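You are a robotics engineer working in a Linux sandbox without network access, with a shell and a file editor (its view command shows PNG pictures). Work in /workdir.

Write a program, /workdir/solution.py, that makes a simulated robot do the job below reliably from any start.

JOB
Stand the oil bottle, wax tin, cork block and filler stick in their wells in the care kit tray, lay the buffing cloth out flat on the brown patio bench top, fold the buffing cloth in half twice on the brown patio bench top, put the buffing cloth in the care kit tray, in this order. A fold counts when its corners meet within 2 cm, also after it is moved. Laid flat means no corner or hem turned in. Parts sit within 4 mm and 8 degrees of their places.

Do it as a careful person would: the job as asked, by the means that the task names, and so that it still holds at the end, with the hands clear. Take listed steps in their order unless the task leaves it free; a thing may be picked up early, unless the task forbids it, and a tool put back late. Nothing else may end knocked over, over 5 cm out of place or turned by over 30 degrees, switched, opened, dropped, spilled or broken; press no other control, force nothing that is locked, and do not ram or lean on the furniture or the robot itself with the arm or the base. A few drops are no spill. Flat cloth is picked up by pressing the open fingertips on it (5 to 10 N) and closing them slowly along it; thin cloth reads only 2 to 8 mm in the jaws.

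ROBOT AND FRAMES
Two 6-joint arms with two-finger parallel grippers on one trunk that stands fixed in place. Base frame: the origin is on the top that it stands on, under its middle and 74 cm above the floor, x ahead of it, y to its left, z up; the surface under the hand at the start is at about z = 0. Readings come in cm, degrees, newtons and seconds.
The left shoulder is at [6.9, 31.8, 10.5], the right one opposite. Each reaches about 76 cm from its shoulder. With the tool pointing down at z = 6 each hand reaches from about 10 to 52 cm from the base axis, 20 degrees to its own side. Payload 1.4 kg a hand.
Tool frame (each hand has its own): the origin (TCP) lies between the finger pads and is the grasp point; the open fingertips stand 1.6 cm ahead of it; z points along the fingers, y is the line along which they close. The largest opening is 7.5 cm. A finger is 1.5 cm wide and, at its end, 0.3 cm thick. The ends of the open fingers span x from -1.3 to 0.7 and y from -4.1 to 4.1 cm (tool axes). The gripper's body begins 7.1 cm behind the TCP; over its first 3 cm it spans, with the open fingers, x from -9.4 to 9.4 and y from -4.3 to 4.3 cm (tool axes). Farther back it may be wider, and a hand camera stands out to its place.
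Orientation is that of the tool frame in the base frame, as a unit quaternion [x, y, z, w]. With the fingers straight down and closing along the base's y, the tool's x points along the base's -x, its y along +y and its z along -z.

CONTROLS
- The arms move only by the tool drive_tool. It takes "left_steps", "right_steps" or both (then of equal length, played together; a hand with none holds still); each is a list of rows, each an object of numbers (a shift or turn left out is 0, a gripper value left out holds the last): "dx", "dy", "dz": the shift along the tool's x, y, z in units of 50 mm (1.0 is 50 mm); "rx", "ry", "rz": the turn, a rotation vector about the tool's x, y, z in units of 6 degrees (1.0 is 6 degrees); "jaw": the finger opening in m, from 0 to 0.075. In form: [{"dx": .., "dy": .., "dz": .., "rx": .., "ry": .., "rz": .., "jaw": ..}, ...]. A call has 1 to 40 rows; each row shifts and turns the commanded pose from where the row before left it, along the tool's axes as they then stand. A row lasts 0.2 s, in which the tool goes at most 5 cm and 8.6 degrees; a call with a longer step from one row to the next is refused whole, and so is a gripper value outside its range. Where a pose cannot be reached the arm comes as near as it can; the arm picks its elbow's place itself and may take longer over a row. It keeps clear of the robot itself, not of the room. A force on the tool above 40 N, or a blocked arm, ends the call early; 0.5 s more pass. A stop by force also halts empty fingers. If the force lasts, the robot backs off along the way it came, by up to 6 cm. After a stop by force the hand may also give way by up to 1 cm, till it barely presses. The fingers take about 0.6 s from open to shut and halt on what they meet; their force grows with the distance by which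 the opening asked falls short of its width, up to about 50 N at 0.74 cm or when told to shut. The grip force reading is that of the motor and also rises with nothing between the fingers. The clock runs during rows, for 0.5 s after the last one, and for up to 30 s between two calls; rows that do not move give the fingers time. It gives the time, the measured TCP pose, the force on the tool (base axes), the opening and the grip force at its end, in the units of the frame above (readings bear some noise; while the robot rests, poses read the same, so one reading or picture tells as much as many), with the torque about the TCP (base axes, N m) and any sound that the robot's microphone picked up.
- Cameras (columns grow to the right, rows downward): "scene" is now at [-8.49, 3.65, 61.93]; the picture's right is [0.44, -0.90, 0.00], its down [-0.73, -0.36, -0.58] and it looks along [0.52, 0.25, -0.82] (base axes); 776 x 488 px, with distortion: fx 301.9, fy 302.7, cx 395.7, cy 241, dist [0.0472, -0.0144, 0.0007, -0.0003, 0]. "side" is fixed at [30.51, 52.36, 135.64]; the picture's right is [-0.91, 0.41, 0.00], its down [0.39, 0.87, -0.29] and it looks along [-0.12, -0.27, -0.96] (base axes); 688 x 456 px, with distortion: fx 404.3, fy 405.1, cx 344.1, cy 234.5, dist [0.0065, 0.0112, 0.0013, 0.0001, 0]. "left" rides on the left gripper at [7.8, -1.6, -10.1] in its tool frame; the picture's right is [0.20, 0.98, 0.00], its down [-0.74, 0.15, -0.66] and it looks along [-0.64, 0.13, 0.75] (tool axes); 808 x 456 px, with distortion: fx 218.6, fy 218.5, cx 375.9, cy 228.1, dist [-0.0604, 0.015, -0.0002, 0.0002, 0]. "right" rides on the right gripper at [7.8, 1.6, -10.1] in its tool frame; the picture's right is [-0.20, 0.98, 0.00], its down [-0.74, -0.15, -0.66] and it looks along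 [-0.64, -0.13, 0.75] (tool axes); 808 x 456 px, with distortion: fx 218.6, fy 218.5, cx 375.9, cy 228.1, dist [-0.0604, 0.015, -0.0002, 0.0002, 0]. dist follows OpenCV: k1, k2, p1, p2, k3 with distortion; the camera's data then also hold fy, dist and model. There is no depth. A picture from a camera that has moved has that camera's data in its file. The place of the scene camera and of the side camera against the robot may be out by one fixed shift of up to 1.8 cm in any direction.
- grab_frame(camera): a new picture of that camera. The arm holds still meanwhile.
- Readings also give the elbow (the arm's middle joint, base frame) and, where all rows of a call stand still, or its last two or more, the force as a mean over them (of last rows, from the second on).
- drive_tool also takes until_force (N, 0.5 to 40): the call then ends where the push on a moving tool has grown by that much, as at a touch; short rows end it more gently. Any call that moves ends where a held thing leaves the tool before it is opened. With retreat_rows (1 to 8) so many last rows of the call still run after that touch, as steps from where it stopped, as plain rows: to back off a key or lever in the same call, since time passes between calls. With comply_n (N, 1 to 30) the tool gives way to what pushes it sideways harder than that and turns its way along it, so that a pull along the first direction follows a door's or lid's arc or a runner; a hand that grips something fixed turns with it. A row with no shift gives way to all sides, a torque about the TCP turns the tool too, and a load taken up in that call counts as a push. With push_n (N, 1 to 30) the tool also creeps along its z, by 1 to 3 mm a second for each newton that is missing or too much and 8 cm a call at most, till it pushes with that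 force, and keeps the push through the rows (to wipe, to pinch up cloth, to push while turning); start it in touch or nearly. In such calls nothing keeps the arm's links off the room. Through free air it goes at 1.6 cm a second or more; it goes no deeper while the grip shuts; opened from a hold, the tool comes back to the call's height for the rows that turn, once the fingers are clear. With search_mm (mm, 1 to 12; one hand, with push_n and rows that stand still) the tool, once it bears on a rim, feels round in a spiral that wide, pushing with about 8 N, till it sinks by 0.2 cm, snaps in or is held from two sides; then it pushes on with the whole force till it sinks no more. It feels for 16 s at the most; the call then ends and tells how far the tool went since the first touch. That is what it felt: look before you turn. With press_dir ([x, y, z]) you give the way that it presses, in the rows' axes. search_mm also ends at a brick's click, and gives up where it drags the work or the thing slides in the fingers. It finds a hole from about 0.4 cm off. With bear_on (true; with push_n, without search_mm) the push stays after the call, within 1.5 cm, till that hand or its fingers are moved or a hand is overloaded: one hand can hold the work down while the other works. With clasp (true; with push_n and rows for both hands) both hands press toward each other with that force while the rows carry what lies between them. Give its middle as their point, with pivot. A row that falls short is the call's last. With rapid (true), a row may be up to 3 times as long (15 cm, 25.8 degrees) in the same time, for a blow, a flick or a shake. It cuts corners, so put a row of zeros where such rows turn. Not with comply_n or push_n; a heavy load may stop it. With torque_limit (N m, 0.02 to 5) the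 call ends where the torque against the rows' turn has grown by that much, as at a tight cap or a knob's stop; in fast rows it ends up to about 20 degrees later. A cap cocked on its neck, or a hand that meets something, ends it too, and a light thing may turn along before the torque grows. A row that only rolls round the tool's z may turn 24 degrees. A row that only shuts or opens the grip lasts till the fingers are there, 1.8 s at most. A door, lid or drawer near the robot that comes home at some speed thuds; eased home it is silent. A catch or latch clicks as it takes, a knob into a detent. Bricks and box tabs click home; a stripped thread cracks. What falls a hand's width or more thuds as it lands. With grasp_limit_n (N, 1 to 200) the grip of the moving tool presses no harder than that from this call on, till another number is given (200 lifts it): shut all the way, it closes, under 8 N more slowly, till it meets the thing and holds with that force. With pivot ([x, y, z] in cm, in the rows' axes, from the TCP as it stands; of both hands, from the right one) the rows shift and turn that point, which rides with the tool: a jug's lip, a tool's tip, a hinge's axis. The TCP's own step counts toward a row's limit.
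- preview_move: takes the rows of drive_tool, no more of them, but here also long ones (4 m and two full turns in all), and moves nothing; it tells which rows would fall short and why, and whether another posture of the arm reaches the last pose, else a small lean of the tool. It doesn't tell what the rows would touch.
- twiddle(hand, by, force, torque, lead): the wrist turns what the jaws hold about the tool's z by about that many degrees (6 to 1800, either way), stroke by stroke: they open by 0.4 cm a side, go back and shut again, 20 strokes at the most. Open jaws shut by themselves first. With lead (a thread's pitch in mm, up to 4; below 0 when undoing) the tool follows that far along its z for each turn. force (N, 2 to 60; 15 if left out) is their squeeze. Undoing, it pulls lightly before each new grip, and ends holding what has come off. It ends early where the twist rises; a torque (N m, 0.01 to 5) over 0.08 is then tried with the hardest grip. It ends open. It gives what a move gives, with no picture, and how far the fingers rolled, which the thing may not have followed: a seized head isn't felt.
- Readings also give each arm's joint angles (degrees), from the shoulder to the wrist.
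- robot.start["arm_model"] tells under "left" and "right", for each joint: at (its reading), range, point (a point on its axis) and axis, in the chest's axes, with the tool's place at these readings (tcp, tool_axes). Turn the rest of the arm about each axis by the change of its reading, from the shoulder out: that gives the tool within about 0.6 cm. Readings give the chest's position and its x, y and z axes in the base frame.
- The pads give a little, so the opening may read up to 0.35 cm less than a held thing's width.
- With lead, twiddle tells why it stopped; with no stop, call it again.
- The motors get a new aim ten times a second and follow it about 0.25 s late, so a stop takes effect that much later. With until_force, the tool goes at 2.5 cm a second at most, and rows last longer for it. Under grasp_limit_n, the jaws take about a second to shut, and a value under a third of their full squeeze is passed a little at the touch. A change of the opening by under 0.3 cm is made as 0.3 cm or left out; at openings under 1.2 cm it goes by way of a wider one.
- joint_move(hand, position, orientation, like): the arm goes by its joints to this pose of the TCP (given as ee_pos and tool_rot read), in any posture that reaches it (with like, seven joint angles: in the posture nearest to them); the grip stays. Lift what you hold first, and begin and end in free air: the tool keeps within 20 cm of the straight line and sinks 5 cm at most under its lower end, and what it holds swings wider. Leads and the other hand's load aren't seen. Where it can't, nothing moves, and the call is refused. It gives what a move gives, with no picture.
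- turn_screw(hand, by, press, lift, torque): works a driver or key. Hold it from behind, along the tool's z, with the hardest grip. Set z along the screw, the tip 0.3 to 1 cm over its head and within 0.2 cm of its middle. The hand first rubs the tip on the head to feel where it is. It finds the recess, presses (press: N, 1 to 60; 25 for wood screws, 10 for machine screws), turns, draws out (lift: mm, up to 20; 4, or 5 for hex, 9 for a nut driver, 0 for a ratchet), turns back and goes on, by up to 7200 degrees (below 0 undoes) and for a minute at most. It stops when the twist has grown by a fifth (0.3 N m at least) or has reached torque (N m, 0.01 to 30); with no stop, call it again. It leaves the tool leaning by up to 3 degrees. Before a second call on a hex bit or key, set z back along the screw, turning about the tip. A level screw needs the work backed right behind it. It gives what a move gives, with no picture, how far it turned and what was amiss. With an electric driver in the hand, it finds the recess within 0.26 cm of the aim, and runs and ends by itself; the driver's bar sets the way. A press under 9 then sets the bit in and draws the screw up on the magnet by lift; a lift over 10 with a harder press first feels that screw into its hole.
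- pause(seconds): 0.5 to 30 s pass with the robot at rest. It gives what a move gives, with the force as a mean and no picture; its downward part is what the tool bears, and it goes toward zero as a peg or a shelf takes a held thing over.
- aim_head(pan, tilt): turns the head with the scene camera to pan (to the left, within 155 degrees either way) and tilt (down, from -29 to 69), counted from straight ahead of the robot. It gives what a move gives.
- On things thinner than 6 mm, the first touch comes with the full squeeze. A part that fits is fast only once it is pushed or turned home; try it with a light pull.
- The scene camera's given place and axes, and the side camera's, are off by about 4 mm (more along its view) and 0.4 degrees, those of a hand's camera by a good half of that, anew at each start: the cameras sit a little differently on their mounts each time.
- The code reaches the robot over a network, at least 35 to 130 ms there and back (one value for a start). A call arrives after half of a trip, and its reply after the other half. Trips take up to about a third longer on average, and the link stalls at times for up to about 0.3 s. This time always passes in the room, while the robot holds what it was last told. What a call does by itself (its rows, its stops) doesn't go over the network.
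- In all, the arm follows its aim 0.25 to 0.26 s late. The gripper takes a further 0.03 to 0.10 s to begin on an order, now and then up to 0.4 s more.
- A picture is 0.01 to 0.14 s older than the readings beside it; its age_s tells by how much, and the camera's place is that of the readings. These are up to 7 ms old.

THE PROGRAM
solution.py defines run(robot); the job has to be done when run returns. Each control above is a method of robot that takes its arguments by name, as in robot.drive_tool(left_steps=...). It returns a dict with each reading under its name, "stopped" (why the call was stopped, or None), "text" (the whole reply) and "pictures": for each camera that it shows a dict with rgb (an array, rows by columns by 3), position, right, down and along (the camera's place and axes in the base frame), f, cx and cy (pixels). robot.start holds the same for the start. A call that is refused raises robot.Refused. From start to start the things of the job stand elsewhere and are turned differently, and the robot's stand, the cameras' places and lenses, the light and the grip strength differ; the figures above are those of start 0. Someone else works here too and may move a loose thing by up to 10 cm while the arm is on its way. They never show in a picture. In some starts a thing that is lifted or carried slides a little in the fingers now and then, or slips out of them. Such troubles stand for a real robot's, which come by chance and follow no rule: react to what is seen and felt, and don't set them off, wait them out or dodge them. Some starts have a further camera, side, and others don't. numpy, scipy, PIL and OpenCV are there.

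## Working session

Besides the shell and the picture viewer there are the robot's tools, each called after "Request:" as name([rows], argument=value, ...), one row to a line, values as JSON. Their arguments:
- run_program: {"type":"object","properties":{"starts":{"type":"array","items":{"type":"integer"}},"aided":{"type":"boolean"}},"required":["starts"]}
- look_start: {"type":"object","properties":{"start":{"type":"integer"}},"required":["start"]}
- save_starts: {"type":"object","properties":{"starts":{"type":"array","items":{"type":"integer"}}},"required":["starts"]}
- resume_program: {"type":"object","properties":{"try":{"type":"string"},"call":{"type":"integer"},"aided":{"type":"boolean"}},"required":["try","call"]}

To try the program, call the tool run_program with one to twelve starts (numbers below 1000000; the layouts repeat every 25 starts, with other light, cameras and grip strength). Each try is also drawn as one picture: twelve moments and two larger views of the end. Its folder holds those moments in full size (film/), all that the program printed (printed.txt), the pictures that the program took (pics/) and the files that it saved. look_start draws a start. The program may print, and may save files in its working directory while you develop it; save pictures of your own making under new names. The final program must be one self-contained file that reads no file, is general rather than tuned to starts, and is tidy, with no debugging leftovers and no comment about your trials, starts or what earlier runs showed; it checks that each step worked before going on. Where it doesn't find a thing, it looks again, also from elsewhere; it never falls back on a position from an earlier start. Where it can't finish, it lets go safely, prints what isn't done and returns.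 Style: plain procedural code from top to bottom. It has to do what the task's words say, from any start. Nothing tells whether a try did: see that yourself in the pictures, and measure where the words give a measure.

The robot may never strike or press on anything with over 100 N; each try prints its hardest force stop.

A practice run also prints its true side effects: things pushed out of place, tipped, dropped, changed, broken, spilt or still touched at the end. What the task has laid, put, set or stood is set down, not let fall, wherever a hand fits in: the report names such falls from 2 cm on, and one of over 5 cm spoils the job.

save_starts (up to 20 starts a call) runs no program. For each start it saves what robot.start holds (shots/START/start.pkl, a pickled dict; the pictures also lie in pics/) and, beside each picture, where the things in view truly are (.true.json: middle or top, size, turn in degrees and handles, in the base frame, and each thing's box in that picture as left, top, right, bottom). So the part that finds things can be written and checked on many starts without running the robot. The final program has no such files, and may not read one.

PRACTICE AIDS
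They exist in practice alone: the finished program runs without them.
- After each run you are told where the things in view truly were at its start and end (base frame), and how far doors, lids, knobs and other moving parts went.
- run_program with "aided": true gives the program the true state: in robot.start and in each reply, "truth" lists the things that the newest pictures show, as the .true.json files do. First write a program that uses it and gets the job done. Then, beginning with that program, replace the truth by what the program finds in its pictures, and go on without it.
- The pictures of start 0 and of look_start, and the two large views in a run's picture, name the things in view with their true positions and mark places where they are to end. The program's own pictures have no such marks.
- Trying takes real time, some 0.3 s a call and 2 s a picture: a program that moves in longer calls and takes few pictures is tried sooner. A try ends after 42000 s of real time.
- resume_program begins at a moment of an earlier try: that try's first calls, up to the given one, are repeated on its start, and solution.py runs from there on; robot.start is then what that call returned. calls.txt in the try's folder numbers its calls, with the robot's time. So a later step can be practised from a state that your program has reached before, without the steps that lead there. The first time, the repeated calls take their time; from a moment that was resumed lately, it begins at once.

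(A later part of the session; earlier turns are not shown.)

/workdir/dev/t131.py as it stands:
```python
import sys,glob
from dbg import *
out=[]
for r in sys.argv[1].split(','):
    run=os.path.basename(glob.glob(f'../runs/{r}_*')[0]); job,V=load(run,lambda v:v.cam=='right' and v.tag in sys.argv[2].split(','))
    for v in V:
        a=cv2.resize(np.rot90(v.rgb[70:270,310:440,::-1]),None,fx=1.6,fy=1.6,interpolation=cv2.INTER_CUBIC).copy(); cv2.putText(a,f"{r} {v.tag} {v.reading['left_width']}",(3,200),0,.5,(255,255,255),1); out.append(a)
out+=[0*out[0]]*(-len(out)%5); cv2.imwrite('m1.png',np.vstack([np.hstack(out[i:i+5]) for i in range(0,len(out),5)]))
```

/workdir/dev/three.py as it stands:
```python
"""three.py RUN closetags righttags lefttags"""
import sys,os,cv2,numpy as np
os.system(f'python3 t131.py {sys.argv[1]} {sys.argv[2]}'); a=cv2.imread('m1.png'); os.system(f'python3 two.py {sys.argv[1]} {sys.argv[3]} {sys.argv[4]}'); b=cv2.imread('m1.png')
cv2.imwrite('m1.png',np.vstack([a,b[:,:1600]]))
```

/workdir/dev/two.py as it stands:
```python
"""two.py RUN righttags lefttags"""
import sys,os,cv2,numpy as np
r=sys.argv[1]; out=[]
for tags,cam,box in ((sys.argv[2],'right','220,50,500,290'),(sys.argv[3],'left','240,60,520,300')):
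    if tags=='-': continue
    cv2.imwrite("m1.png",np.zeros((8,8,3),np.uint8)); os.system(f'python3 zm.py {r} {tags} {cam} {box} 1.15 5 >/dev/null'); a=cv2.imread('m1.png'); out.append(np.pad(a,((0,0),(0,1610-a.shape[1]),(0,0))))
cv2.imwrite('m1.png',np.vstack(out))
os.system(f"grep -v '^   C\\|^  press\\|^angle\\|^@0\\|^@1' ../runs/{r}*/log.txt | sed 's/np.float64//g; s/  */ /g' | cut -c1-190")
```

Request:
resume_program(try="163_start130", call=357, aided=true)

```text
start 130: the program ran to its end; ended at 789 s after 84 calls; force stops 0; side effects: none; picture: runs/184_start130/film.png
truly, at the start (base frame, cm): worktop oil bottle middle [50.2, 34.7, 5.2], turned 119.0 degrees; wax tin middle [39.8, -10.5, 1.9], turned -20.0 degrees; cork block middle [54.2, 0.0, 1.9], turned 137.0 degrees; filler stick middle [59.3, 22.9, 3.4], turned 0.0 degrees; buffing cloth middle [9.4, 66.1, 2.1], its own corners [[22.5, 68.5, 0.4], [10.2, 70.7, 0.1], [-3.1, 69.0, 0.1], [5.3, 56.1, 0.1]], 20% lying open; brown patio bench top top [27.0, -15.0, 0.0], turned -90.0 degrees; care kit tray top [28.6, 17.0, 0.6], turned -90.0 degrees; care kit tray middle [32.5, 17.0, 1.8], turned 90.0 degrees
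truly, at the end (base frame, cm): worktop oil bottle middle [44.7, 8.1, 5.8], turned 55.0 degrees; wax tin middle [44.5, 14.8, 2.5], turned -19.0 degrees; cork block middle [44.6, 21.9, 2.5], turned -90.0 degrees; filler stick middle [44.7, 26.8, 4.0], turned -13.0 degrees; buffing cloth middle [45.5, -19.1, 0.6], its own corners [[55.1, -28.1, 0.3], [54.8, -27.3, 0.3], [55.3, -27.6, 0.1], [36.8, -14.0, 2.2]], 27% lying open; brown patio bench top top [27.0, -15.0, 0.0], turned -90.0 degrees; care kit tray top [28.6, 17.0, 0.6], turned -90.0 degrees; care kit carton middle [4.5, -61.0, 5.5], turned 96.0 degrees
```

```bash
cd /workdir/dev; python3 three.py 184 mouth,in,free,deep,shut lshut,top,placed,opened,end lpress,lshut,near,placed,swept | grep -v "^ -[01]"
```

```text
VARIANT run='125_start130',call=7
aim right [ 1.04 -0.94 0. ] [ 0.02 0.04 -0.3 0.12] 61 0.2
 corner left [ 21.45 -27.01] [(0.0), (0.01)] [2, 13, 0, 13]
 staged [ 0.06 -3.14 0.94] [-3.1, 1.8, 0.8]
dip 24.186357456294896 [-35.4 30.3 27.9 -10.2 51.5 54.4]
pressed B [ 56.8 -28.4 0.2] rel [-0.5 0.5 0.1] [-35.4 0.2 0.1] [-35.1 0.2 -0.1] MAX 35.4 | held-tip [-4.1 1.1 -2.4] [-3.8 1.1 -2.6] z 2.7 w [6.34, 4.51] 
 touch [-0.23 -2.36 0.35] [-0.7, -6.9, 8.2]
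gathered B [ 56.1 -28.5 0.2] rel [-0.6 0.4 0.2] [-34. 0.4 0.1] [-33.9 0.5 -0.1] MAX 34.0 | held-tip [-3.4 1.1 -2.4] [-3.3 1.2 -2.6] z 2.7 w [4.44, 4.51] 
opening [-1.13 -0.71 0.35] 0.52
overhang 2.9746036094764934
mouth B [ 56.1 -28.5 0.2] rel [-0.6 0.4 0.2] [-34. 0.4 0.1] [-33.9 0.5 -0.1] MAX 34.0 | held-tip [-2.3 -0.4 -2.5] [-2.2 -0.3 -2.7] z 2.8 w [4.42, 4.54] 
 in [-0.16 1.37 0.21] [2.0, -4.2, -1.9]
in B [ 56.1 -28.5 0.2] rel [-0.6 0.4 0.2] [-34.2 1.2 1.5] [-33.6 1.4 -0.1] MAX 34.3 | held-tip [-2.4 -1.3 -1.2] [-1.8 -1.1 -2.8] z 2.9 w [4.42, 4.54] 
free B [ 56.1 -28.5 0.2] rel [-0.6 0.4 0.2] [-34.8 0.7 1. ] [-33.6 1.1 -0.1] MAX 34.8 | held-tip [-3. -1.8 -1.7] [-1.8 -1.4 -2.8] z 2.9 w [4.41, 4.54] 
 deep [-0.17 2.05 0.29] [2.5, -4.1, -2.5]
deep B [ 56.1 -28.5 0.2] rel [-0.6 0.4 0.2] [-34.8 0.8 1.2] [-33.5 1.7 -0.1] MAX 34.9 | held-tip [-3. -2.4 -1.6] [-1.6 -1.5 -2.9] z 3.0 w [4.41, 4.54] 
shut B [ 56.1 -28.5 0.2] rel [-0.6 0.4 0.2] [-34.8 0.5 1.1] [-32.8 1.2 0.2] MAX 34.8 | held-tip [-3.3 -1.9 -1. ] [-1.3 -1.1 -1.9] z 2.3 w [4.41, 0.18] 
 shut [0.16 2.25 1.55] [-1.5, 2.3, 0.1]
 corner left [ 21.45 -10.98] [(-1.36), (0.83)] [13, 6, 13, 6]
lpress B [ 56. -28.5 0.3] rel [-0.5 0.4 0.1] [-34.8 0.6 1.2] [-32.8 1.1 0.3] MAX 34.8 | held-tip [-3.4 -1.7 -0.7] [-1.5 -1.2 -1.6] z 2.2 w [4.08, 0.18] 
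STOPPED drive_tool stopped in row 3 (left hand): the held thing left the tool; the commanded pose is now the measured one
lshut B [ 55.3 -27.4 0.2] rel [-0.7 0.3 0.1] [-34.2 -0.4 1.4] [-32.8 -0.1 0.5] MAX 34.2 | held-tip [-3.5 -1.6 -0.6] [-2.1 -1.2 -1.5] z 2.2 w [0.46, 0.18] 
top B [ 55.2 -27.4 0.2] rel [-0.6 0.3 0.1] [-22.7 0.3 11.8] [-31.4 8.4 -0.1] MAX 32.5 | held-tip [-2.9 -0.7 1.5] [-11.6 7.4 -10.4] z 10.5 w [0.16, 0.18] 
 corner left [ 55.69 -10.56] [(0.63), (0.69)] [13, 13, 13, 13]
 corner right [ 54.65 -28.33] [(-1.04), (0.54)] [13, 13, 13, 13]
near B [ 55.2 -27.4 0.2] rel [-0.6 0.3 0.1] [-8.9 1.5 9.1] [-22.1 12.4 -0.1] MAX 25.3 | held-tip [-1.8 0.6 3.1] [-15. 11.4 -6.1] z 6.2 w [0.16, 0.18] 
placed B [ 55.4 -27.5 0.2] rel [-0.6 0.3 0.1] [-2.3 1.5 5.4] [-19.3 12.6 2. ] MAX 23.2 | held-tip [2.2 1.1 3.7] [-14.8 12.2 0.3] z 1.9 w [0.16, 0.18] 
axes [[0.79, 0.45, 0.4], [0.59, -0.45, -0.66], [-0.12, 0.77, -0.63]]
swept B [ 55.3 -27.6 0.2] rel [-0.5 0.3 0.1] [-0.9 0.7 4. ] [-18.7 13.1 2. ] MAX 23.0 | held-tip [3.5 0.2 2.3] [-14.3 12.7 0.3] z 1.9 w [1.57, 0.18] 
opened B [ 55.3 -27.6 0.2] rel [-0.5 0.3 0.1] [-0.6 -0. 2.9] [-18.8 13.1 2. ] MAX 23.0 | held-tip [ 3.9 -0.5 1.2] [-14.3 12.6 0.3] z 1.9 w [1.57, 1.38] 
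end B [ 55.3 -27.6 0.1] rel [-0.5 0.3 0.2] [-0.2 -0.5 0.2] [-18.8 13.1 2.1] MAX 23.2 | held-tip [ 4.7 4.9 -6.9] [-14. 18.5 -5. ] z 7.2 w [1.57, 1.38] 
@2 fold call 84 t 789 open 0.27 cover 0.28 sides [16.8 18.3 18.9 19.5] gaps [0.4 0.6 0.7 1.4] pairs [ 0.6 0.6 0.9 22.5 23.1 23.2] w [1.57, 1.38]
```

View /workdir/dev/m1.png

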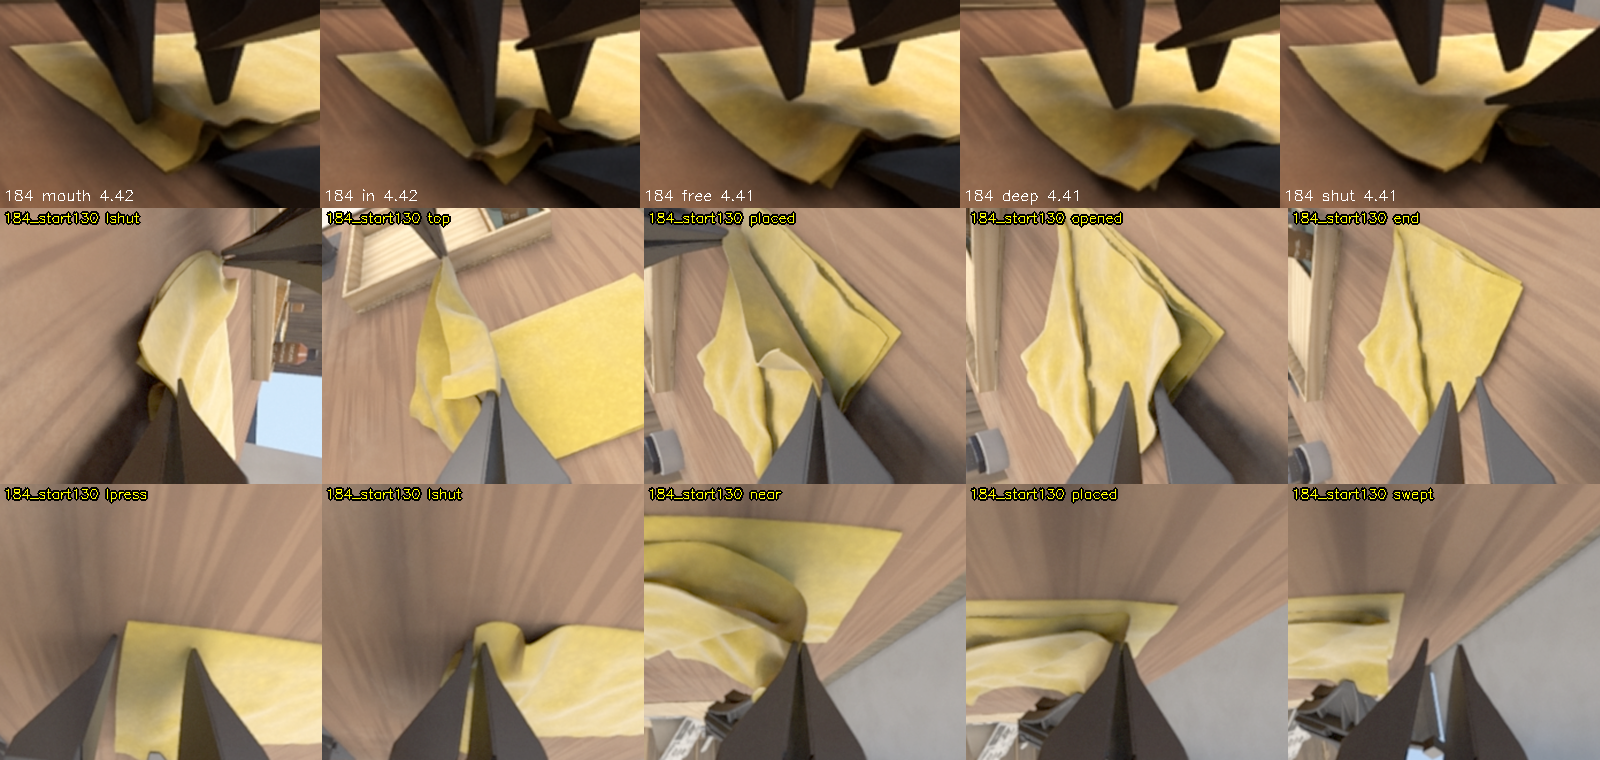

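```bash
cd /workdir/dev; ls; wc -l src/*; cat x_n5.py
```

```text
__pycache__
build.py
core.py
data.py
dbg.py
e153a.py
e153b.py
e153c.py
e50.py
e51.py
e52.py
e53.py
e54.py
ed.py
fake.py
hc.py
job_8.pkl
kin0.py
lg.sh
lib0.py
list.py
m1.png
m2.png
mont.py
queue.txt
raw.py
show.py
showp.py
src
src_bak_144
src_bak_153
sum.sh
sum2.py
t1.py
t10.py
t100.py
t101.py
t102.py
t103.py
t104.py
t105.py
t106.py
t107.py
t108.py
t109.py
t11.pkl
t11.py
t110.py
t111.py
t112.py
t113.py
t114.py
t115.py
t116.py
t117.py
t118.py
t119.py
t12.py
t120.py
t121.py
t122.py
t123.py
t124.py
t125.py
t126.py
t127.py
t13.py
t130.py
t131.py
t132.py
t133.py
t134.py
t14.py
t15.py
t16.py
t17.py
t18.py
t19.py
t2.pkl
t2.py
t20.py
t21.py
t22.py
t23.py
t24.py
t25.py
t26.py
t27.py
t28.py
t29.py
t3.py
t30.py
t31.py
t32.py
t33.py
t34.py
t35.py
t36.py
t37.py
t4.py
t40.py
t41.py
t5.py
t50.py
t51.py
t52.py
t6.py
t60.pkl
t60.py
t61.py
t62.pkl
t62.py
t63.py
t64.py
t65.py
t66.py
t67.py
t68.py
t69.py
t7.py
t70.py
t71.py
t72.py
t73.py
t74.py
t75.py
t76.py
t77.py
t78.py
t79.py
t8.py
t80.py
t81.py
t82.py
t83.py
t84.py
t85.py
t86.py
t9.py
t90.py
t91.py
t92.py
t93.py
t94.py
t95.py
three.py
tray0.py
truth.py
two.py
v.sh
vis0.py
x_a1.py
x_all.py
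x_dr.py
x_e1.py
x_e2.py
x_e3.py
x_f1.py
x_f2.py
x_fix.py
x_fold2.py
x_fold2_onehand.py
x_g1.py
x_lib.py
x_n1.py
x_n2.py
x_n3.py
x_n4.py
x_n5.py
x_p2.py
x_pin.py
x_r1.py
x_s1.py
x_st.py
x_t1.py
x_turn.py
zm.py
    73 src/00_head.py
   247 src/10_geometry.py
    83 src/20_hand.py
   157 src/30_tray.py
   276 src/40_motion.py
   115 src/50_looking.py
   172 src/60_part_sight.py
    91 src/62_parts.py
   223 src/64_stand.py
   147 src/70_cloth.py
   162 src/72_pinch.py
   199 src/74_flatten.py
   236 src/76_fold.py
    19 src/90_run.py
  2200 total
import sys; sys.path.insert(0,'/workdir/dev')
from dbg import *
from scipy import ndimage
from x_f1 import turn
from x_n2 import face,wrist_pose,find_corner,strip_frame,reporter,save
import x_s1,x_n3
def lower_tip(job): p=tool(job,'right'); return tip_of(p)-(width(job,'right')/2+.3)*p[1][:,1]
def opening_in(view,tip,X,n,middle):
    yellow=cloth_hue(view); X,n=at_height(X,0),at_height(n,0); xs=np.arange(-4,4.5,.1); steps=np.arange(0,4,.04)
    first=lambda start,way:steps[np.argmax(np.c_[sample(yellow,project(view,start+xs[:,None,None]*X+steps[:-1,None]*way))>.5,np.ones(len(xs))],1)]
    hem=tip+(.6+np.percentile(first(tip+.6*n,n)[15:-15],30))*n
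    lift=ndimage.white_tophat(first(hem-.6*UP,UP),35,mode='nearest'); wide=ndimage.uniform_filter1d(np.minimum(lift,.7),17)*(abs(xs-(middle-tip)@X)<2); k=wide.argmax()
    return hem+xs[k]*X,wide[k]
def grip(job,shape,g,rep):
    job.berth=-5
    angle,X,n,E=strip_frame(shape); line=angle-180; a=g('a',4.6); dip=g('dip',24); op=g('op',4.5); opA=g('opA',6.3); F=g('FA',12.); R2=np.c_[at_height(X,0),at_height(n,0),UP]
    def arch_at(c): return {"left":tip_pose(at_height(c+a*X+g('d',2.8)*n,0),attitude(line,g('pA',38)))}
    hem=at_height(E['right'][0]+(a-.4)*X,0)
    def low(inset,z,opening=op,dip=dip): A=face(angle,dip,skew=g('skew',2)); return nearest_pose(job,'right',hem+at_height(inset*n,z)+(opening/2+.3)*A[:,1],A,job.q['right'])
    def low(inset,z,opening=op,dip=dip):
        want=hem+at_height(inset*n,z); A=B=face(angle,dip,skew=g('skew',2))
        for _ in range(2): p=nearest_pose(job,'right',want+(opening/2+.3)*B[:,1],A,job.q['right']); B=p[1]
        return p
    def at(tag): log('   ',tag,((lower_tip(job)-hem)@R2).round(2),job.reading['right_force'])
    travel(job,{'right':low(-4.,4),'left':above(arch_at(E['right'][0])['left'],3)},{'right':op,'left':opA}); note(job,job.robot.pause(seconds=.5))
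    core.aim_by_cloth(job,'right',shape); tag(job,'side'); arch=arch_at(find_corner(job,'left',E['right'][0],(-n,-X)))
    come_to(job,{'right':low(-3,1.)}); at('staged'); log('dip',math.degrees(math.asin(-tool(job,'right')[1][2,2])),job.q['right'])
    glide(job,{'right':[low(-2.4,-.8)]},.6)
    def free(): follow(job,{'left':[must_reach(job,'left',above(arch['left'],z)) for z in (.1,.1,.1,.1,.5,1.2,2.2,3.2,4,4)]},forces={'left':np.r_[.7,.45,.2,[0]*7]*F}); rep('free')
    for attempt in range(4):
        press(job,arch,{'left':F}); rep('pressed',HANDS); at('touch')
        for gA in g('gA',(1.8,2.6)):
            set_jaws(job,{'left':[opA-gA]},grasp_limit_n=200); rep('gathered',HANDS)
            view=look(job,'right','open'); new,size=opening_in(view,lower_tip(job),X,n,at_height(E['right'][0]+a*X,0)); log('opening',((new-hem)@R2).round(2),round(size,2))
            if size>.42: break
        else:
            free(); opA+=.3; set_jaws(job,{'left':[opA]}); arch={'left':nudge(arch['left'],(*(.15*X-.3*n),0,0,0,0))}; continue
        break
    hem=new+g('e',-.1)*R2[:,0]; job.overhang=(hem[:2]-E['right'][0])@X; log('overhang',job.overhang)
    for inset in (-1.6,-1.1,-.7,-.3): come_to(job,{'right':low(inset,g('z',.15))}); at(inset)
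    rep('mouth',HANDS); glide(job,{'right':[low(g('i0',1.5),g('z',.15))]},.5); at('in'); rep('in',HANDS)
    i1,H=g('i1',2.2),g('zc',1.5)
    free(); glide(job,{'right':[low(i1,.3)]},.5); at('deep'); rep('deep')
    S=np.linspace(0,1,9)[1:]
    follow(job,{'right':[must_reach(job,'right',low(i1,.3+(H-.3)*s,op*(1-s))) for s in S]},{'right':[max(op*(1.125-s),1.3) for s in S]})
    set_jaws(job,{'right':[0]},grasp_limit_n=g('lim',200)); rep('shut'); at('shut')
    c=E['left'][0]; lean=g('lean',6.)
    for opL in g('opL',4.1)+np.array([0,.5,1.]):
        def spot(c): return tip_pose(at_height(c+(opL/2-g('off',.6))*X-g('inL',1.)*n,0),rot(at_height(-lean*n,0))@attitude(line,g('pL',16)))
        follow(job,joint_paths(job,{'left':[nudge(spot(c),(*-3*n,3.5,0,0,0))]}),{'left':opL})
        note(job,job.robot.pause(seconds=.5)); c=find_corner(job,'left',c,(n,-X)); spots={'left':spot(c)}
        press(job,spots,{'left':g('FL',12.)}); rep('lpress',HANDS)
        set_jaws(job,{'left':[1.2]},grasp_limit_n=200); bear_down(job,spots,{'left':3.},(),(2,1,1)); set_jaws(job,{'left':[g('jL',0)]}); rep('lshut',HANDS)
        if width(job,'left')>.15: break
        bear_down(job,spots,{'left':0.},(.1,.1),(0,)); carry(job,{'left':[tip_of(spots['left'])+3*UP]})
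def flip(job,shape,g,rep):
    angle,X,n,E=strip_frame(shape); a=job.overhang+g('over',.8); first={h:tip_of(tool(job,h))[:2] for h in HANDS}; drag=g('drag',2.5); inL=g('inL',1.)
    last={'left':E['left'][1]-(3+drag)*X-inL*n,'right':E['right'][1]-(a+drag)*X+g('i2',1.8)*n}; H=g('H',11.5); w0=job.q['right'][3:].copy()
    def move(stops,step=2,jaws=None):
        routes={h:[] for h in HANDS}
        for s,z,t in stops:
            tips={h:at_height(first[h]+s*(last[h]-first[h]),z-(h=='left')*g('lowL',.5)*(z<3)-(h=='right')*(a-3)*z/H*(z>3)) for h in HANDS}
            routes['left'].append(nearest_pose(job,'left',tips['left'],attitude(angle-180,g('pL',16)+s*10),job.q['left']))
            routes['right'].append(wrist_pose(job,'right',tips['right'],w0+t*(np.array([-4,g('q4',45),-116])-w0)+(0,g('bulge',12)*4*t*(1-t),0)))
        follow(job,joint_paths(job,routes,step),jaws)
    move([(.02,4.5,.05),(.04,.8*H,.25),(.15,H,.45),(.4,.98*H,.62)]); rep('top',('right','scene'))
    def aim():
        c=find_corner(job,'left',E['left'][1]-drag*X,(X,n)); last['left']=c-g('overL',3.)*X-inL*n
        last['right']=find_corner(job,'right',E['right'][1]+c-E['left'][1],(X,-n))-a*X+g('i3',1.)*n
    move([(.65,.82*H,.8),(.88,.56*H,.95)]); note(job,job.robot.pause(seconds=.5)); aim(); rep('near',HANDS)
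    move([(1,g('zp',1.7),1)]); rep('placed',('right','scene','left')); log('axes',tool(job,'right')[1].T.round(2).tolist())
    set_jaws(job,{'left':[g('lo',1.6)]}); t=tip_of(tool(job,'left')); X3=at_height(X,0)
    carry(job,{'left':[t+4*X3-at_height(g('lin',.8)*n,0),t+5*X3+3*UP]},step=1); rep('swept',HANDS)
    carry(job,{'left':[t+at_height(3*n,8)]},step=2)
    set_jaws(job,{'right':[g('ro',1.4)]}); rep('opened'); p=tool(job,'right')
    follow(job,joint_paths(job,{'right':[wrist_pose(job,'right',tip_of(p)+at_height(-k*n,z),job.q['right'][3:]) for k,z in ((3.5,1.),(6,6))]},1.)); rep('end',HANDS)
@guarded
def run(robot,box):
    v=variant(); g=lambda k,d:getattr(v,k,d); job=resume(robot,box,v.run,v.call)
    shape=see_cloth(job); job.hook('fold',shape); shape=turn(job,shape,g('to',90),(g('cx',40.5),g('cy',-19.))); rep=reporter(job,strip_frame(shape)[0])
    grip(job,shape,g,rep)
    if width(job,'right')<.1: return
    flip(job,shape,g,rep)
    shape=see_cloth(job); job.hook('fold',shape)
    if g('stow',0): x_s1.stow2(job,g,180.)
```

```bash
cd /workdir/dev; cat x_n2.py | head -150; cat x_f1.py | head -80; cat x_s1.py
```

```text
import sys; sys.path.insert(0,'/workdir/dev')
from dbg import *
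from x_r1 import ease
from x_f1 import turn
import x_s1
def face(angle,dip,roll=0,skew=16):
    return rot(at_height(roll*direction(angle),0))@rot(at_height((90-dip)*direction(angle-90),0))@attitude(angle-90)@rot_y(-skew)
def wrist_pose(job,hand,tip,wrist):
    return true_pose(job,hand,np.r_[least_squares(lambda arm:tip_of(true_pose(job,hand,np.r_[arm,wrist]))-tip,job.q[hand][:3]).x,wrist])
def find_corner(job,hand,guess,outward,z=.3):
    view=look(job,hand,'corner'); yellow=cloth_hue(view); corner=np.array(guess,float); counts=[]
    for reach,(a,b) in itertools.product((4.2,1.2),(outward,outward[::-1])):
        points=np.c_[corner-np.arange(1,6.1,.4)[:,None]*b,np.full(13,z)]
        found,pixels=hem_pixels(view,yellow,points,np.tile(at_height(a,0),(13,1)),reach); counts.append(int(found.sum()))
        if found.sum()>2: corner+=a*np.median((on_plane(view,pixels,z)[:,:2]-corner)@a)
    log('  corner',hand,corner,[round((corner-guess)@a,2) for a in outward],counts); return corner
def strip_frame(shape):
    fold,hems,angle=facing_side(shape,110); X,n=direction(angle-90),direction(angle); c=four_sides(shape).corners
    pick=lambda a,b:c[np.argmax(c@(a*X+b*n))]-.25*(a*X+b*n)
    return angle,X,n,{'left':(pick(-1,1),pick(1,1)),'right':(pick(-1,-1),pick(1,-1))}
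def reporter(job,angle):
    C=corners(job); X=direction(angle-90); R2=np.c_[at_height(X,0),at_height(direction(angle),0),UP]
    o=np.argsort(-C[:,:2]@X); o=[*sorted(o[:2],key=lambda k:C[k,2]),*sorted(o[2:],key=lambda k:-C[k,2])]
    def rep(tag,cams=('right',)):
        for cam in cams: look(job,cam,tag)
        C=corners(job)[o]; t=tip_of(tool(job,'right'))
        log(tag.ljust(8),'B',C[0],'rel',*((C[1:]-C[0])@R2).round(1),'MAX %.1f'%max(norm(a-b) for a in C for b in C),'| held-tip',*((C[2:]-t)@R2).round(1),'z %.1f'%t[2],'w',[width(job,h) for h in HANDS],'' if 'buffing cloth' in job.robot.seen else 'STALE')
    return rep
def save(job):
    pickle.dump(SimpleNamespace(**{k:v for k,v in vars(job).items() if k not in('robot','reading','trace','hook')}),open(f'job_{job.robot.calls}.pkl','wb')); log('call',job.robot.calls)
def grip(job,shape,g,rep):
    angle,X,n,E=strip_frame(shape); line=angle-180; a,b=g('a',3.9),g('b',1.6); dip=g('dip',33); op=g('op',3.); opA=g('opA',6.)
    arch={"left":tip_pose(at_height(E['right'][0]+a*X+g('d',4.)*n,0),attitude(line,g('pA',38)))}
    hem=E['right'][0]+(a+g('e',-.3))*X
    def low(inset,z,opening,dip=dip,back=0): A=face(angle,dip); return nearest_pose(job,'right',at_height(hem+inset*n-back*X,z)+opening/2*A[:,1],A,job.q['right'])
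    travel(job,{'right':low(-2.5,4,op),'left':above(arch['left'],3)},{'right':op,'left':opA}); note(job,job.robot.pause(seconds=.5))
    for h in HANDS: core.aim_by_cloth(job,h,shape); tag(job,'side')
    come_to(job,{'right':low(-2.5,g('z',.35),op)})
    press(job,arch,{'left':g('FA',10.)}); rep('pressed',HANDS)
    set_jaws(job,{'left':[opA-g('gA',2.)]},grasp_limit_n=200); rep('gathered',HANDS)
    i1,i2,H=g('i1',1.4),g('i2',1.6),g('zc',1.4)
    follow(job,joint_paths(job,{'right':[low(i,g('z',.35),op) for i in (-.5,i1)]},.8),apart=-3); rep('in')
    S=np.linspace(0,1,5)[1:]
    follow(job,{'right':[must_reach(job,'right',low(i1+(i2-i1)*s,.4+(H-.4)*s,op*(1-s),dip-4*s)) for s in S]},{'right':[max(op*(1-s),1.3) for s in S]},apart=-3); rep('lifted')
    set_jaws(job,{'right':[0]},grasp_limit_n=g('lim',200)); rep('shut')
    follow(job,{'left':[must_reach(job,'left',above(arch['left'],z)) for z in (.1,.1,.1,.1,.5,1.2,2.2,3.2,4,4)]},forces={'left':np.r_[.7,.45,.2,[0]*7]*g('FA',10.)},apart=-3); rep('free')
    spots={"left":tip_pose(at_height(E['left'][0]+b*X-g('inL',1.5)*n,0),attitude(line,g('pL',16)))}
    follow(job,joint_paths(job,{'left':[nudge(spots['left'],(*-3*n,3.5,0,0,0))]}),{'left':g('opL',4.4)},apart=-1.5)
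    note(job,job.robot.pause(seconds=.5)); c=find_corner(job,'left',E['left'][0],(n,-X)); spots={"left":tip_pose(at_height(c+b*X-g('inL',1.5)*n,0),attitude(line,g('pL',16)))}
    press(job,spots,{'left':g('FL',12.)}); rep('lpress',HANDS)
    set_jaws(job,{'left':[1.2]},grasp_limit_n=200); bear_down(job,spots,{'left':3.},(),(2,1,1)); set_jaws(job,{'left':[0]}); rep('lshut',HANDS)
def flip(job,shape,g,rep):
    angle,X,n,E=strip_frame(shape); a=g('over',4.2); first={h:tip_of(tool(job,h))[:2] for h in HANDS}
    last={'left':E['left'][1]-3.6*X-g('inL',1.5)*n,'right':E['right'][1]-a*X+g('i2',1.6)*n}; H=g('H',10.5); w0=job.q['right'][3:].copy()
    def move(stops):
        routes={h:[] for h in HANDS}
        for s,z,t in stops:
            tips={h:at_height(first[h]+s*(last[h]-first[h]),z-(h=='left')*g('lowL',1.)) for h in HANDS}
            routes['left'].append(nearest_pose(job,'left',tips['left'],attitude(angle-180,g('pL',16)+s*18),job.q['left']))
            routes['right'].append(wrist_pose(job,'right',tips['right'],w0+t*(np.array([-5,g('q4',42),-114])-w0)+(0,g('bulge',12)*4*t*(1-t),0)))
        follow(job,joint_paths(job,routes,2),apart=-1.5)
    move([(.02,4.5,.05),(.12,.74*H,.25),(.3,.96*H,.5),(.5,H,.65)]); rep('top',('right','scene'))
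    def aim():
        last['right']=find_corner(job,'right',E['right'][1],(X,-n))-a*X+g('i2',1.6)*n
        last['left']=find_corner(job,'left',E['left'][1],(X,n))-g('overL',2.5)*X-g('inL',1.5)*n
    aim(); move([(.7,.9*H,.8),(.86,.66*H,.95)]); note(job,job.robot.pause(seconds=.5)); aim(); rep('near',HANDS)
    move([(1,g('zp',2.4),1)]); rep('placed',('right','scene','left'))
def release(job,shape,g,rep):
    angle,X,n,E=strip_frame(shape)
    set_jaws(job,{'right':[g('ro',1.6)]}); rep('opened'); p=tool(job,'right')
    follow(job,joint_paths(job,{'right':[wrist_pose(job,'right',tip_of(p)+at_height(-3.5*n,1.5),job.q['right'][3:])]},1.)); rep('out')
    set_jaws(job,{'left':[4.]}); rep('lopen',('left',))
    carry(job,{h:[tip_of(tool(job,h))+(0,s,5),tip_of(tool(job,h))+(-3,4*s,9)] for h,s in zip(HANDS,(1,-1))},step=2); rep('end',HANDS)
@guarded
def run(robot,box):
    v=variant(); g=lambda k,d:getattr(v,k,d); job=resume(robot,box,v.run,v.call)
    shape=see_cloth(job); job.hook('fold',shape); shape=turn(job,shape,g('to',100),(37.,-21.)); rep=reporter(job,strip_frame(shape)[0])
    grip(job,shape,g,rep)
    if min(width(job,h) for h in HANDS)<.1: return
    flip(job,shape,g,rep); release(job,shape,g,rep)
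    shape=see_cloth(job); job.hook('fold',shape)
    if g('stow',0): x_s1.stow2(job,g,180.)
import sys; sys.path.insert(0,'/workdir/dev')
from dbg import *
from x_r1 import reporter,ease
import x_s1
def side_axes(line,tilt,roll=0,skew=13):
    return rot(at_height(roll*direction(line),0))@rot(at_height(tilt*direction(line+90),0))@attitude(line+90)@rot_y(-skew)
def turn(job,shape,to,centre):
    fold,hems,angle=facing_side(shape,125)
    for _ in range(2):
        if abs(wrap(angle-to))<5: break
        slide(job,(fold+hems)/2,np.array(centre),1.05*wrap(to-angle),{h:3*direction(angle)+12*direction(angle+s) for h,s in zip(HANDS,(-90,90))},0,5.)
        shape=see_fold(job,CLOTH_SIDE+.7); fold,hems,angle=facing_side(shape,110); log('angle',angle,fold,hems)
    return shape
def grip(job,shape,g,rep=None):
    fold,hems,angle=facing_side(shape,110); line=wrap(angle-180); both=lambda v:dict.fromkeys(HANDS,v); D,X=direction(line),direction(line+90)
    if rep is None: rep,o,R2=reporter(job,line)
    else: o=R2=None
    spots={"left":tip_pose(at_height(fold+g('inL',.8)*D,0),attitude(line,30)),"right":tip_pose(at_height(hems-1.7*D,.3),attitude(line,-39))}
    travel(job,{'right':nearest_pose(job,'right',at_height(hems-g('back',11)*X-2*D,6),side_axes(line,g('tilt',57)))},{'right':0}); note(job,job.robot.pause(seconds=.5))
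    core.aim_by_cloth(job,'right',shape); tag(job,'side'); side_aim=job.aim['right']; opR=g('opR',6.2)
    spots={h:nudge(p,(*g('bias',{'left':-.1,'right':0})[h]*X,0,0,0,0)) for h,p in centre_on(job,shape,spots,line,opR).items()}
    left,right=({h:spots[h]} for h in HANDS)
    set_jaws(job,{'left':[g('opL',4.4)]})
    press(job,spots,{'left':g('FL',12.),'right':20.}); rep('pressed'); log('  reach',core.cloth_reach(job,'right',line))
    set_jaws(job,{'left':[g('gL',1.2)],'right':[opR-g('gR',1.5)]},grasp_limit_n=200); rep('gathered')
    bear_down(job,spots,both(3.),(),(2,1,1)); set_jaws(job,{'left':[0]})
    ease(job,right,(.4,1.,1.4)); set_jaws(job,{'right':[opR]}); job.errors['right'][6:9]+=side_aim-job.aim['right']; job.aim['right']=side_aim
    hem=tip_of(spots['right'])[:2]+1.7*D+g('e',-.4)*X; tilt,op=g('tilt',57),g('op',3.5); A=side_axes(line,tilt)
    def low(inset,z,opening,A=A): return nearest_pose(job,'right',at_height(hem-inset*D,z)+opening/2*A[:,1],A,job.q['right'])
    carry(job,{'left':[at_height(tip_of(spots['left']),g('zL',.8))],'right':[at_height(hem+D,5)]},step=1.5); rep('open')
    follow(job,joint_paths(job,{'right':[low(-4,4,op),low(-3.5,1.2,op)]}),{'right':op})
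    come_to(job,{'right':low(-2.5,g('z',.5),op)}); rep('mouth')
    glide(job,{'right':[low(g('ins',2.3),g('z',.5),op)]},.8); rep('in')
    ops=np.linspace(op,0,7)[1:]; H=g('zc',2.2)
    follow(job,{'right':[must_reach(job,'right',low(g('ins',2.3),H-(H-.5)*w/op,w,side_axes(line,tilt+(g('tilt2',70)-tilt)*(1-w/op)))) for w in ops]},{'right':[max(w,1.3) for w in ops]},apart=-1.5); rep('lifted')
    set_jaws(job,{'right':[0]},grasp_limit_n=g('lim',200)); rep('shut')
    return spots,line,rep,o,R2
def drape2(job,spots,line,lane,g,rep):
    first=tip_of(spots['left'])[:2]; apart=norm(tip_of(tool(job,'right'))[:2]-first); start,edge=np.array([46.,lane]),job.edge; up=g('up',1.2); r=g('roll',40); t2=g('tilt2',70)
    def move(stops):
        routes={h:[] for h in HANDS}
        for point,z,share,lean,roll in stops:
            a=line+share*(-89-line); L=rot(at_height(lean*direction(a),0))
            routes['left'].append(nearest_pose(job,'left',at_height(point,z),L@rot_z(a-line)@spots['left'][1],job.q['left']))
            routes['right'].append(nearest_pose(job,'right',at_height(point+(apart+g('pull',.6)*share)*direction(a),z)+up*rot(at_height(roll*direction(a),0))[:,2],side_axes(a,t2,roll*g('kroll',1)+g('roll0',0)),job.q['right']))
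        follow(job,joint_paths(job,routes,2),apart=-1.5)
    move([(first,6,0,0,0)]); rep('tent')
    move([(first+way*(start-first),z,share,share*30,share*r) for way,z,share in ((0,10,.2),(.1,14,.5),(.3,17,.8),(1,18,1))])
    move([((edge-4,lane),17.5,1,35,r)]); note(job,job.robot.pause(seconds=1)); rep('hang'); log('  x axis',tool(job,'right')[1][:,0],'z',tool(job,'right')[1][:,2],corners(job).tolist())
    move([((edge-4-s*(edge-35),lane),z,1,35,r) for s,z in ((.05,15.5),(.3,13),(.55,10),(.8,7),(1,4.5))]); rep('laid'); log(corners(job).tolist())
    set_jaws(job,{'right':[2.]}); carry(job,{'right':[tip_of(tool(job,'right'))+(0,-5,.5)]},step=1.5); rep('out')
    set_jaws(job,{'left':[PINCH_OPENING]})
    carry(job,{h:[tip_of(tool(job,h))+(0,s,5),tip_of(tool(job,h))+(3,4*s,9)] for h,s in zip(HANDS,(1,-1))},step=2)
@guarded
def run(robot,box):
    v=variant(); g=lambda k,d:getattr(v,k,d); job=resume(robot,box,v.run,v.call)
    shape=see_cloth(job); job.hook('fold',shape); shape=turn(job,shape,g('to',100),(37.,-21.))
    spots,line,rep,o,R2=grip(job,shape,g)
    drape2(job,spots,line,-13.,g,rep)
    shape=see_cloth(job); job.hook('fold',shape); C=corners(job)[o]; log('END nearTop->',*(C[1:]-C[0]).round(1))
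    if g('stow',0): x_s1.stow2(job,g,180.)
import sys; sys.path.insert(0,'/workdir/dev')
from dbg import *
import x_r1
def see_bay(job):
    park(job); view=look_towards(job,job.tray[0]-(0,10,0))
    shape=cloth_shape(job,view,.8,.78)
    view.hidden=cv2.dilate(yellowness(view),np.ones((7,7)))>.9
    follow_tray(job,view); job.hook('stow',shape)
    return shape,compose(job.tray,(at_height(BAY_CENTRE,0),np.eye(3)))
def line_up(job,angle=180.):
    for _ in range(4):
        shape,bay=see_bay(job); fold,hems,angle=facing_side(shape,angle)
        x,y,_=place_points(invert(bay),at_height(fold,0)); wall=-TRAY_HALF[1]; turn=wrap(heading(bay[1][:,1])-angle)
        log('  line',round(x,1),round(y-wall,1),round(turn))
        if abs(turn)<12 and abs(x)<3 and y<wall-4: return fold,angle,bay,shape
        slide(job,(fold+hems)/2,place_points(bay,(0,wall-15,0))[:2],1.12*turn,{'right':np.zeros(2)},7.5,6.); angle+=turn
def stow2(job,g,angle):
    fold,angle,bay,shape=line_up(job,angle); C0=corners(job); o=np.argsort(-C0[:,2]); log('order',o)
    def rep(tag):
        look(job,'left',tag); look(job,'scene',tag); C=corners(job)[o]
        log(tag.ljust(8),*(C-at_height(C.mean(0),0)).round(1),'max %.1f'%max(norm(a-b) for a in C for b in C),'tip',(tip_of(tool(job,'left'))-at_height(C.mean(0),0)).round(1),'w',width(job,'left'),'' if 'buffing cloth' in job.robot.seen else 'STALE')
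    op,lean=g('sop',6.),g('lean',7.)
    axes=rot(at_height(lean*direction(angle+90),0))@attitude(angle-90)
    tip=at_height(fold-(g('inner',4.6)-op/2)*direction(angle),op/2*math.sin(math.radians(lean)))
    spots={'left':nearest_pose(job,'left',tip,axes)}; log('  y axis',spots['left'][1][:,1],'z',spots['left'][1][:,2])
    hover(job,shape,spots,op); press(job,spots,{'left':g('sF',12.)}); rep('spress')
    set_jaws(job,{'left':[g('sg',1.5)]},grasp_limit_n=200); rep('sgather')
    bear_down(job,spots,{'left':3.},(),(2,1,1)); set_jaws(job,{'left':[0]},grasp_limit_n=g('slim',200)); rep('sshut')
    x,y,_=place_points(invert(bay),tip); wall=-TRAY_HALF[1]; H=g('H',6.); ax={'left':bay[1]@rot_x(-g('dlean',20))@DOWN}
    carry(job,{'left':place_points(bay,[(x,y-1,3.5),(0,wall-3,H),(0,wall,H)])},ax,2); rep('swall')
    carry(job,{'left':place_points(bay,[(0,wall+4,H),(0,wall+9,g('H2',3)),(0,4,2),(0,4.7,1.2)])},ax,2); rep('sin')
    let_go(job,['left'],g('so',4.5)); shape,bay=see_bay(job); rep('send')
@guarded
def run(robot,box):
    v=variant(); g=lambda k,d:getattr(v,k,d); job=resume(robot,box,v.run,v.call)
    if g('fold',0):
        shape=see_cloth(job); job.hook('fold',shape)
        spots,line,rep,o,R2,sag=x_r1.grip(job,shape,g)
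        core.check_halves=lambda job,line:(note(job,job.robot.pause(seconds=.5)),rep('tent'),log('reach',[np.round(cloth_reach(job,h,line),1) for h in HANDS]))
        drape(job,spots,line,-13.,(40,60),sag)
        shape=see_cloth(job); job.hook('fold',shape); C=corners(job)[o]; log('END nearTop->',*(C[1:]-C[0]).round(1))
    if g('stow',1): stow2(job,g,g('angle',180.))
```

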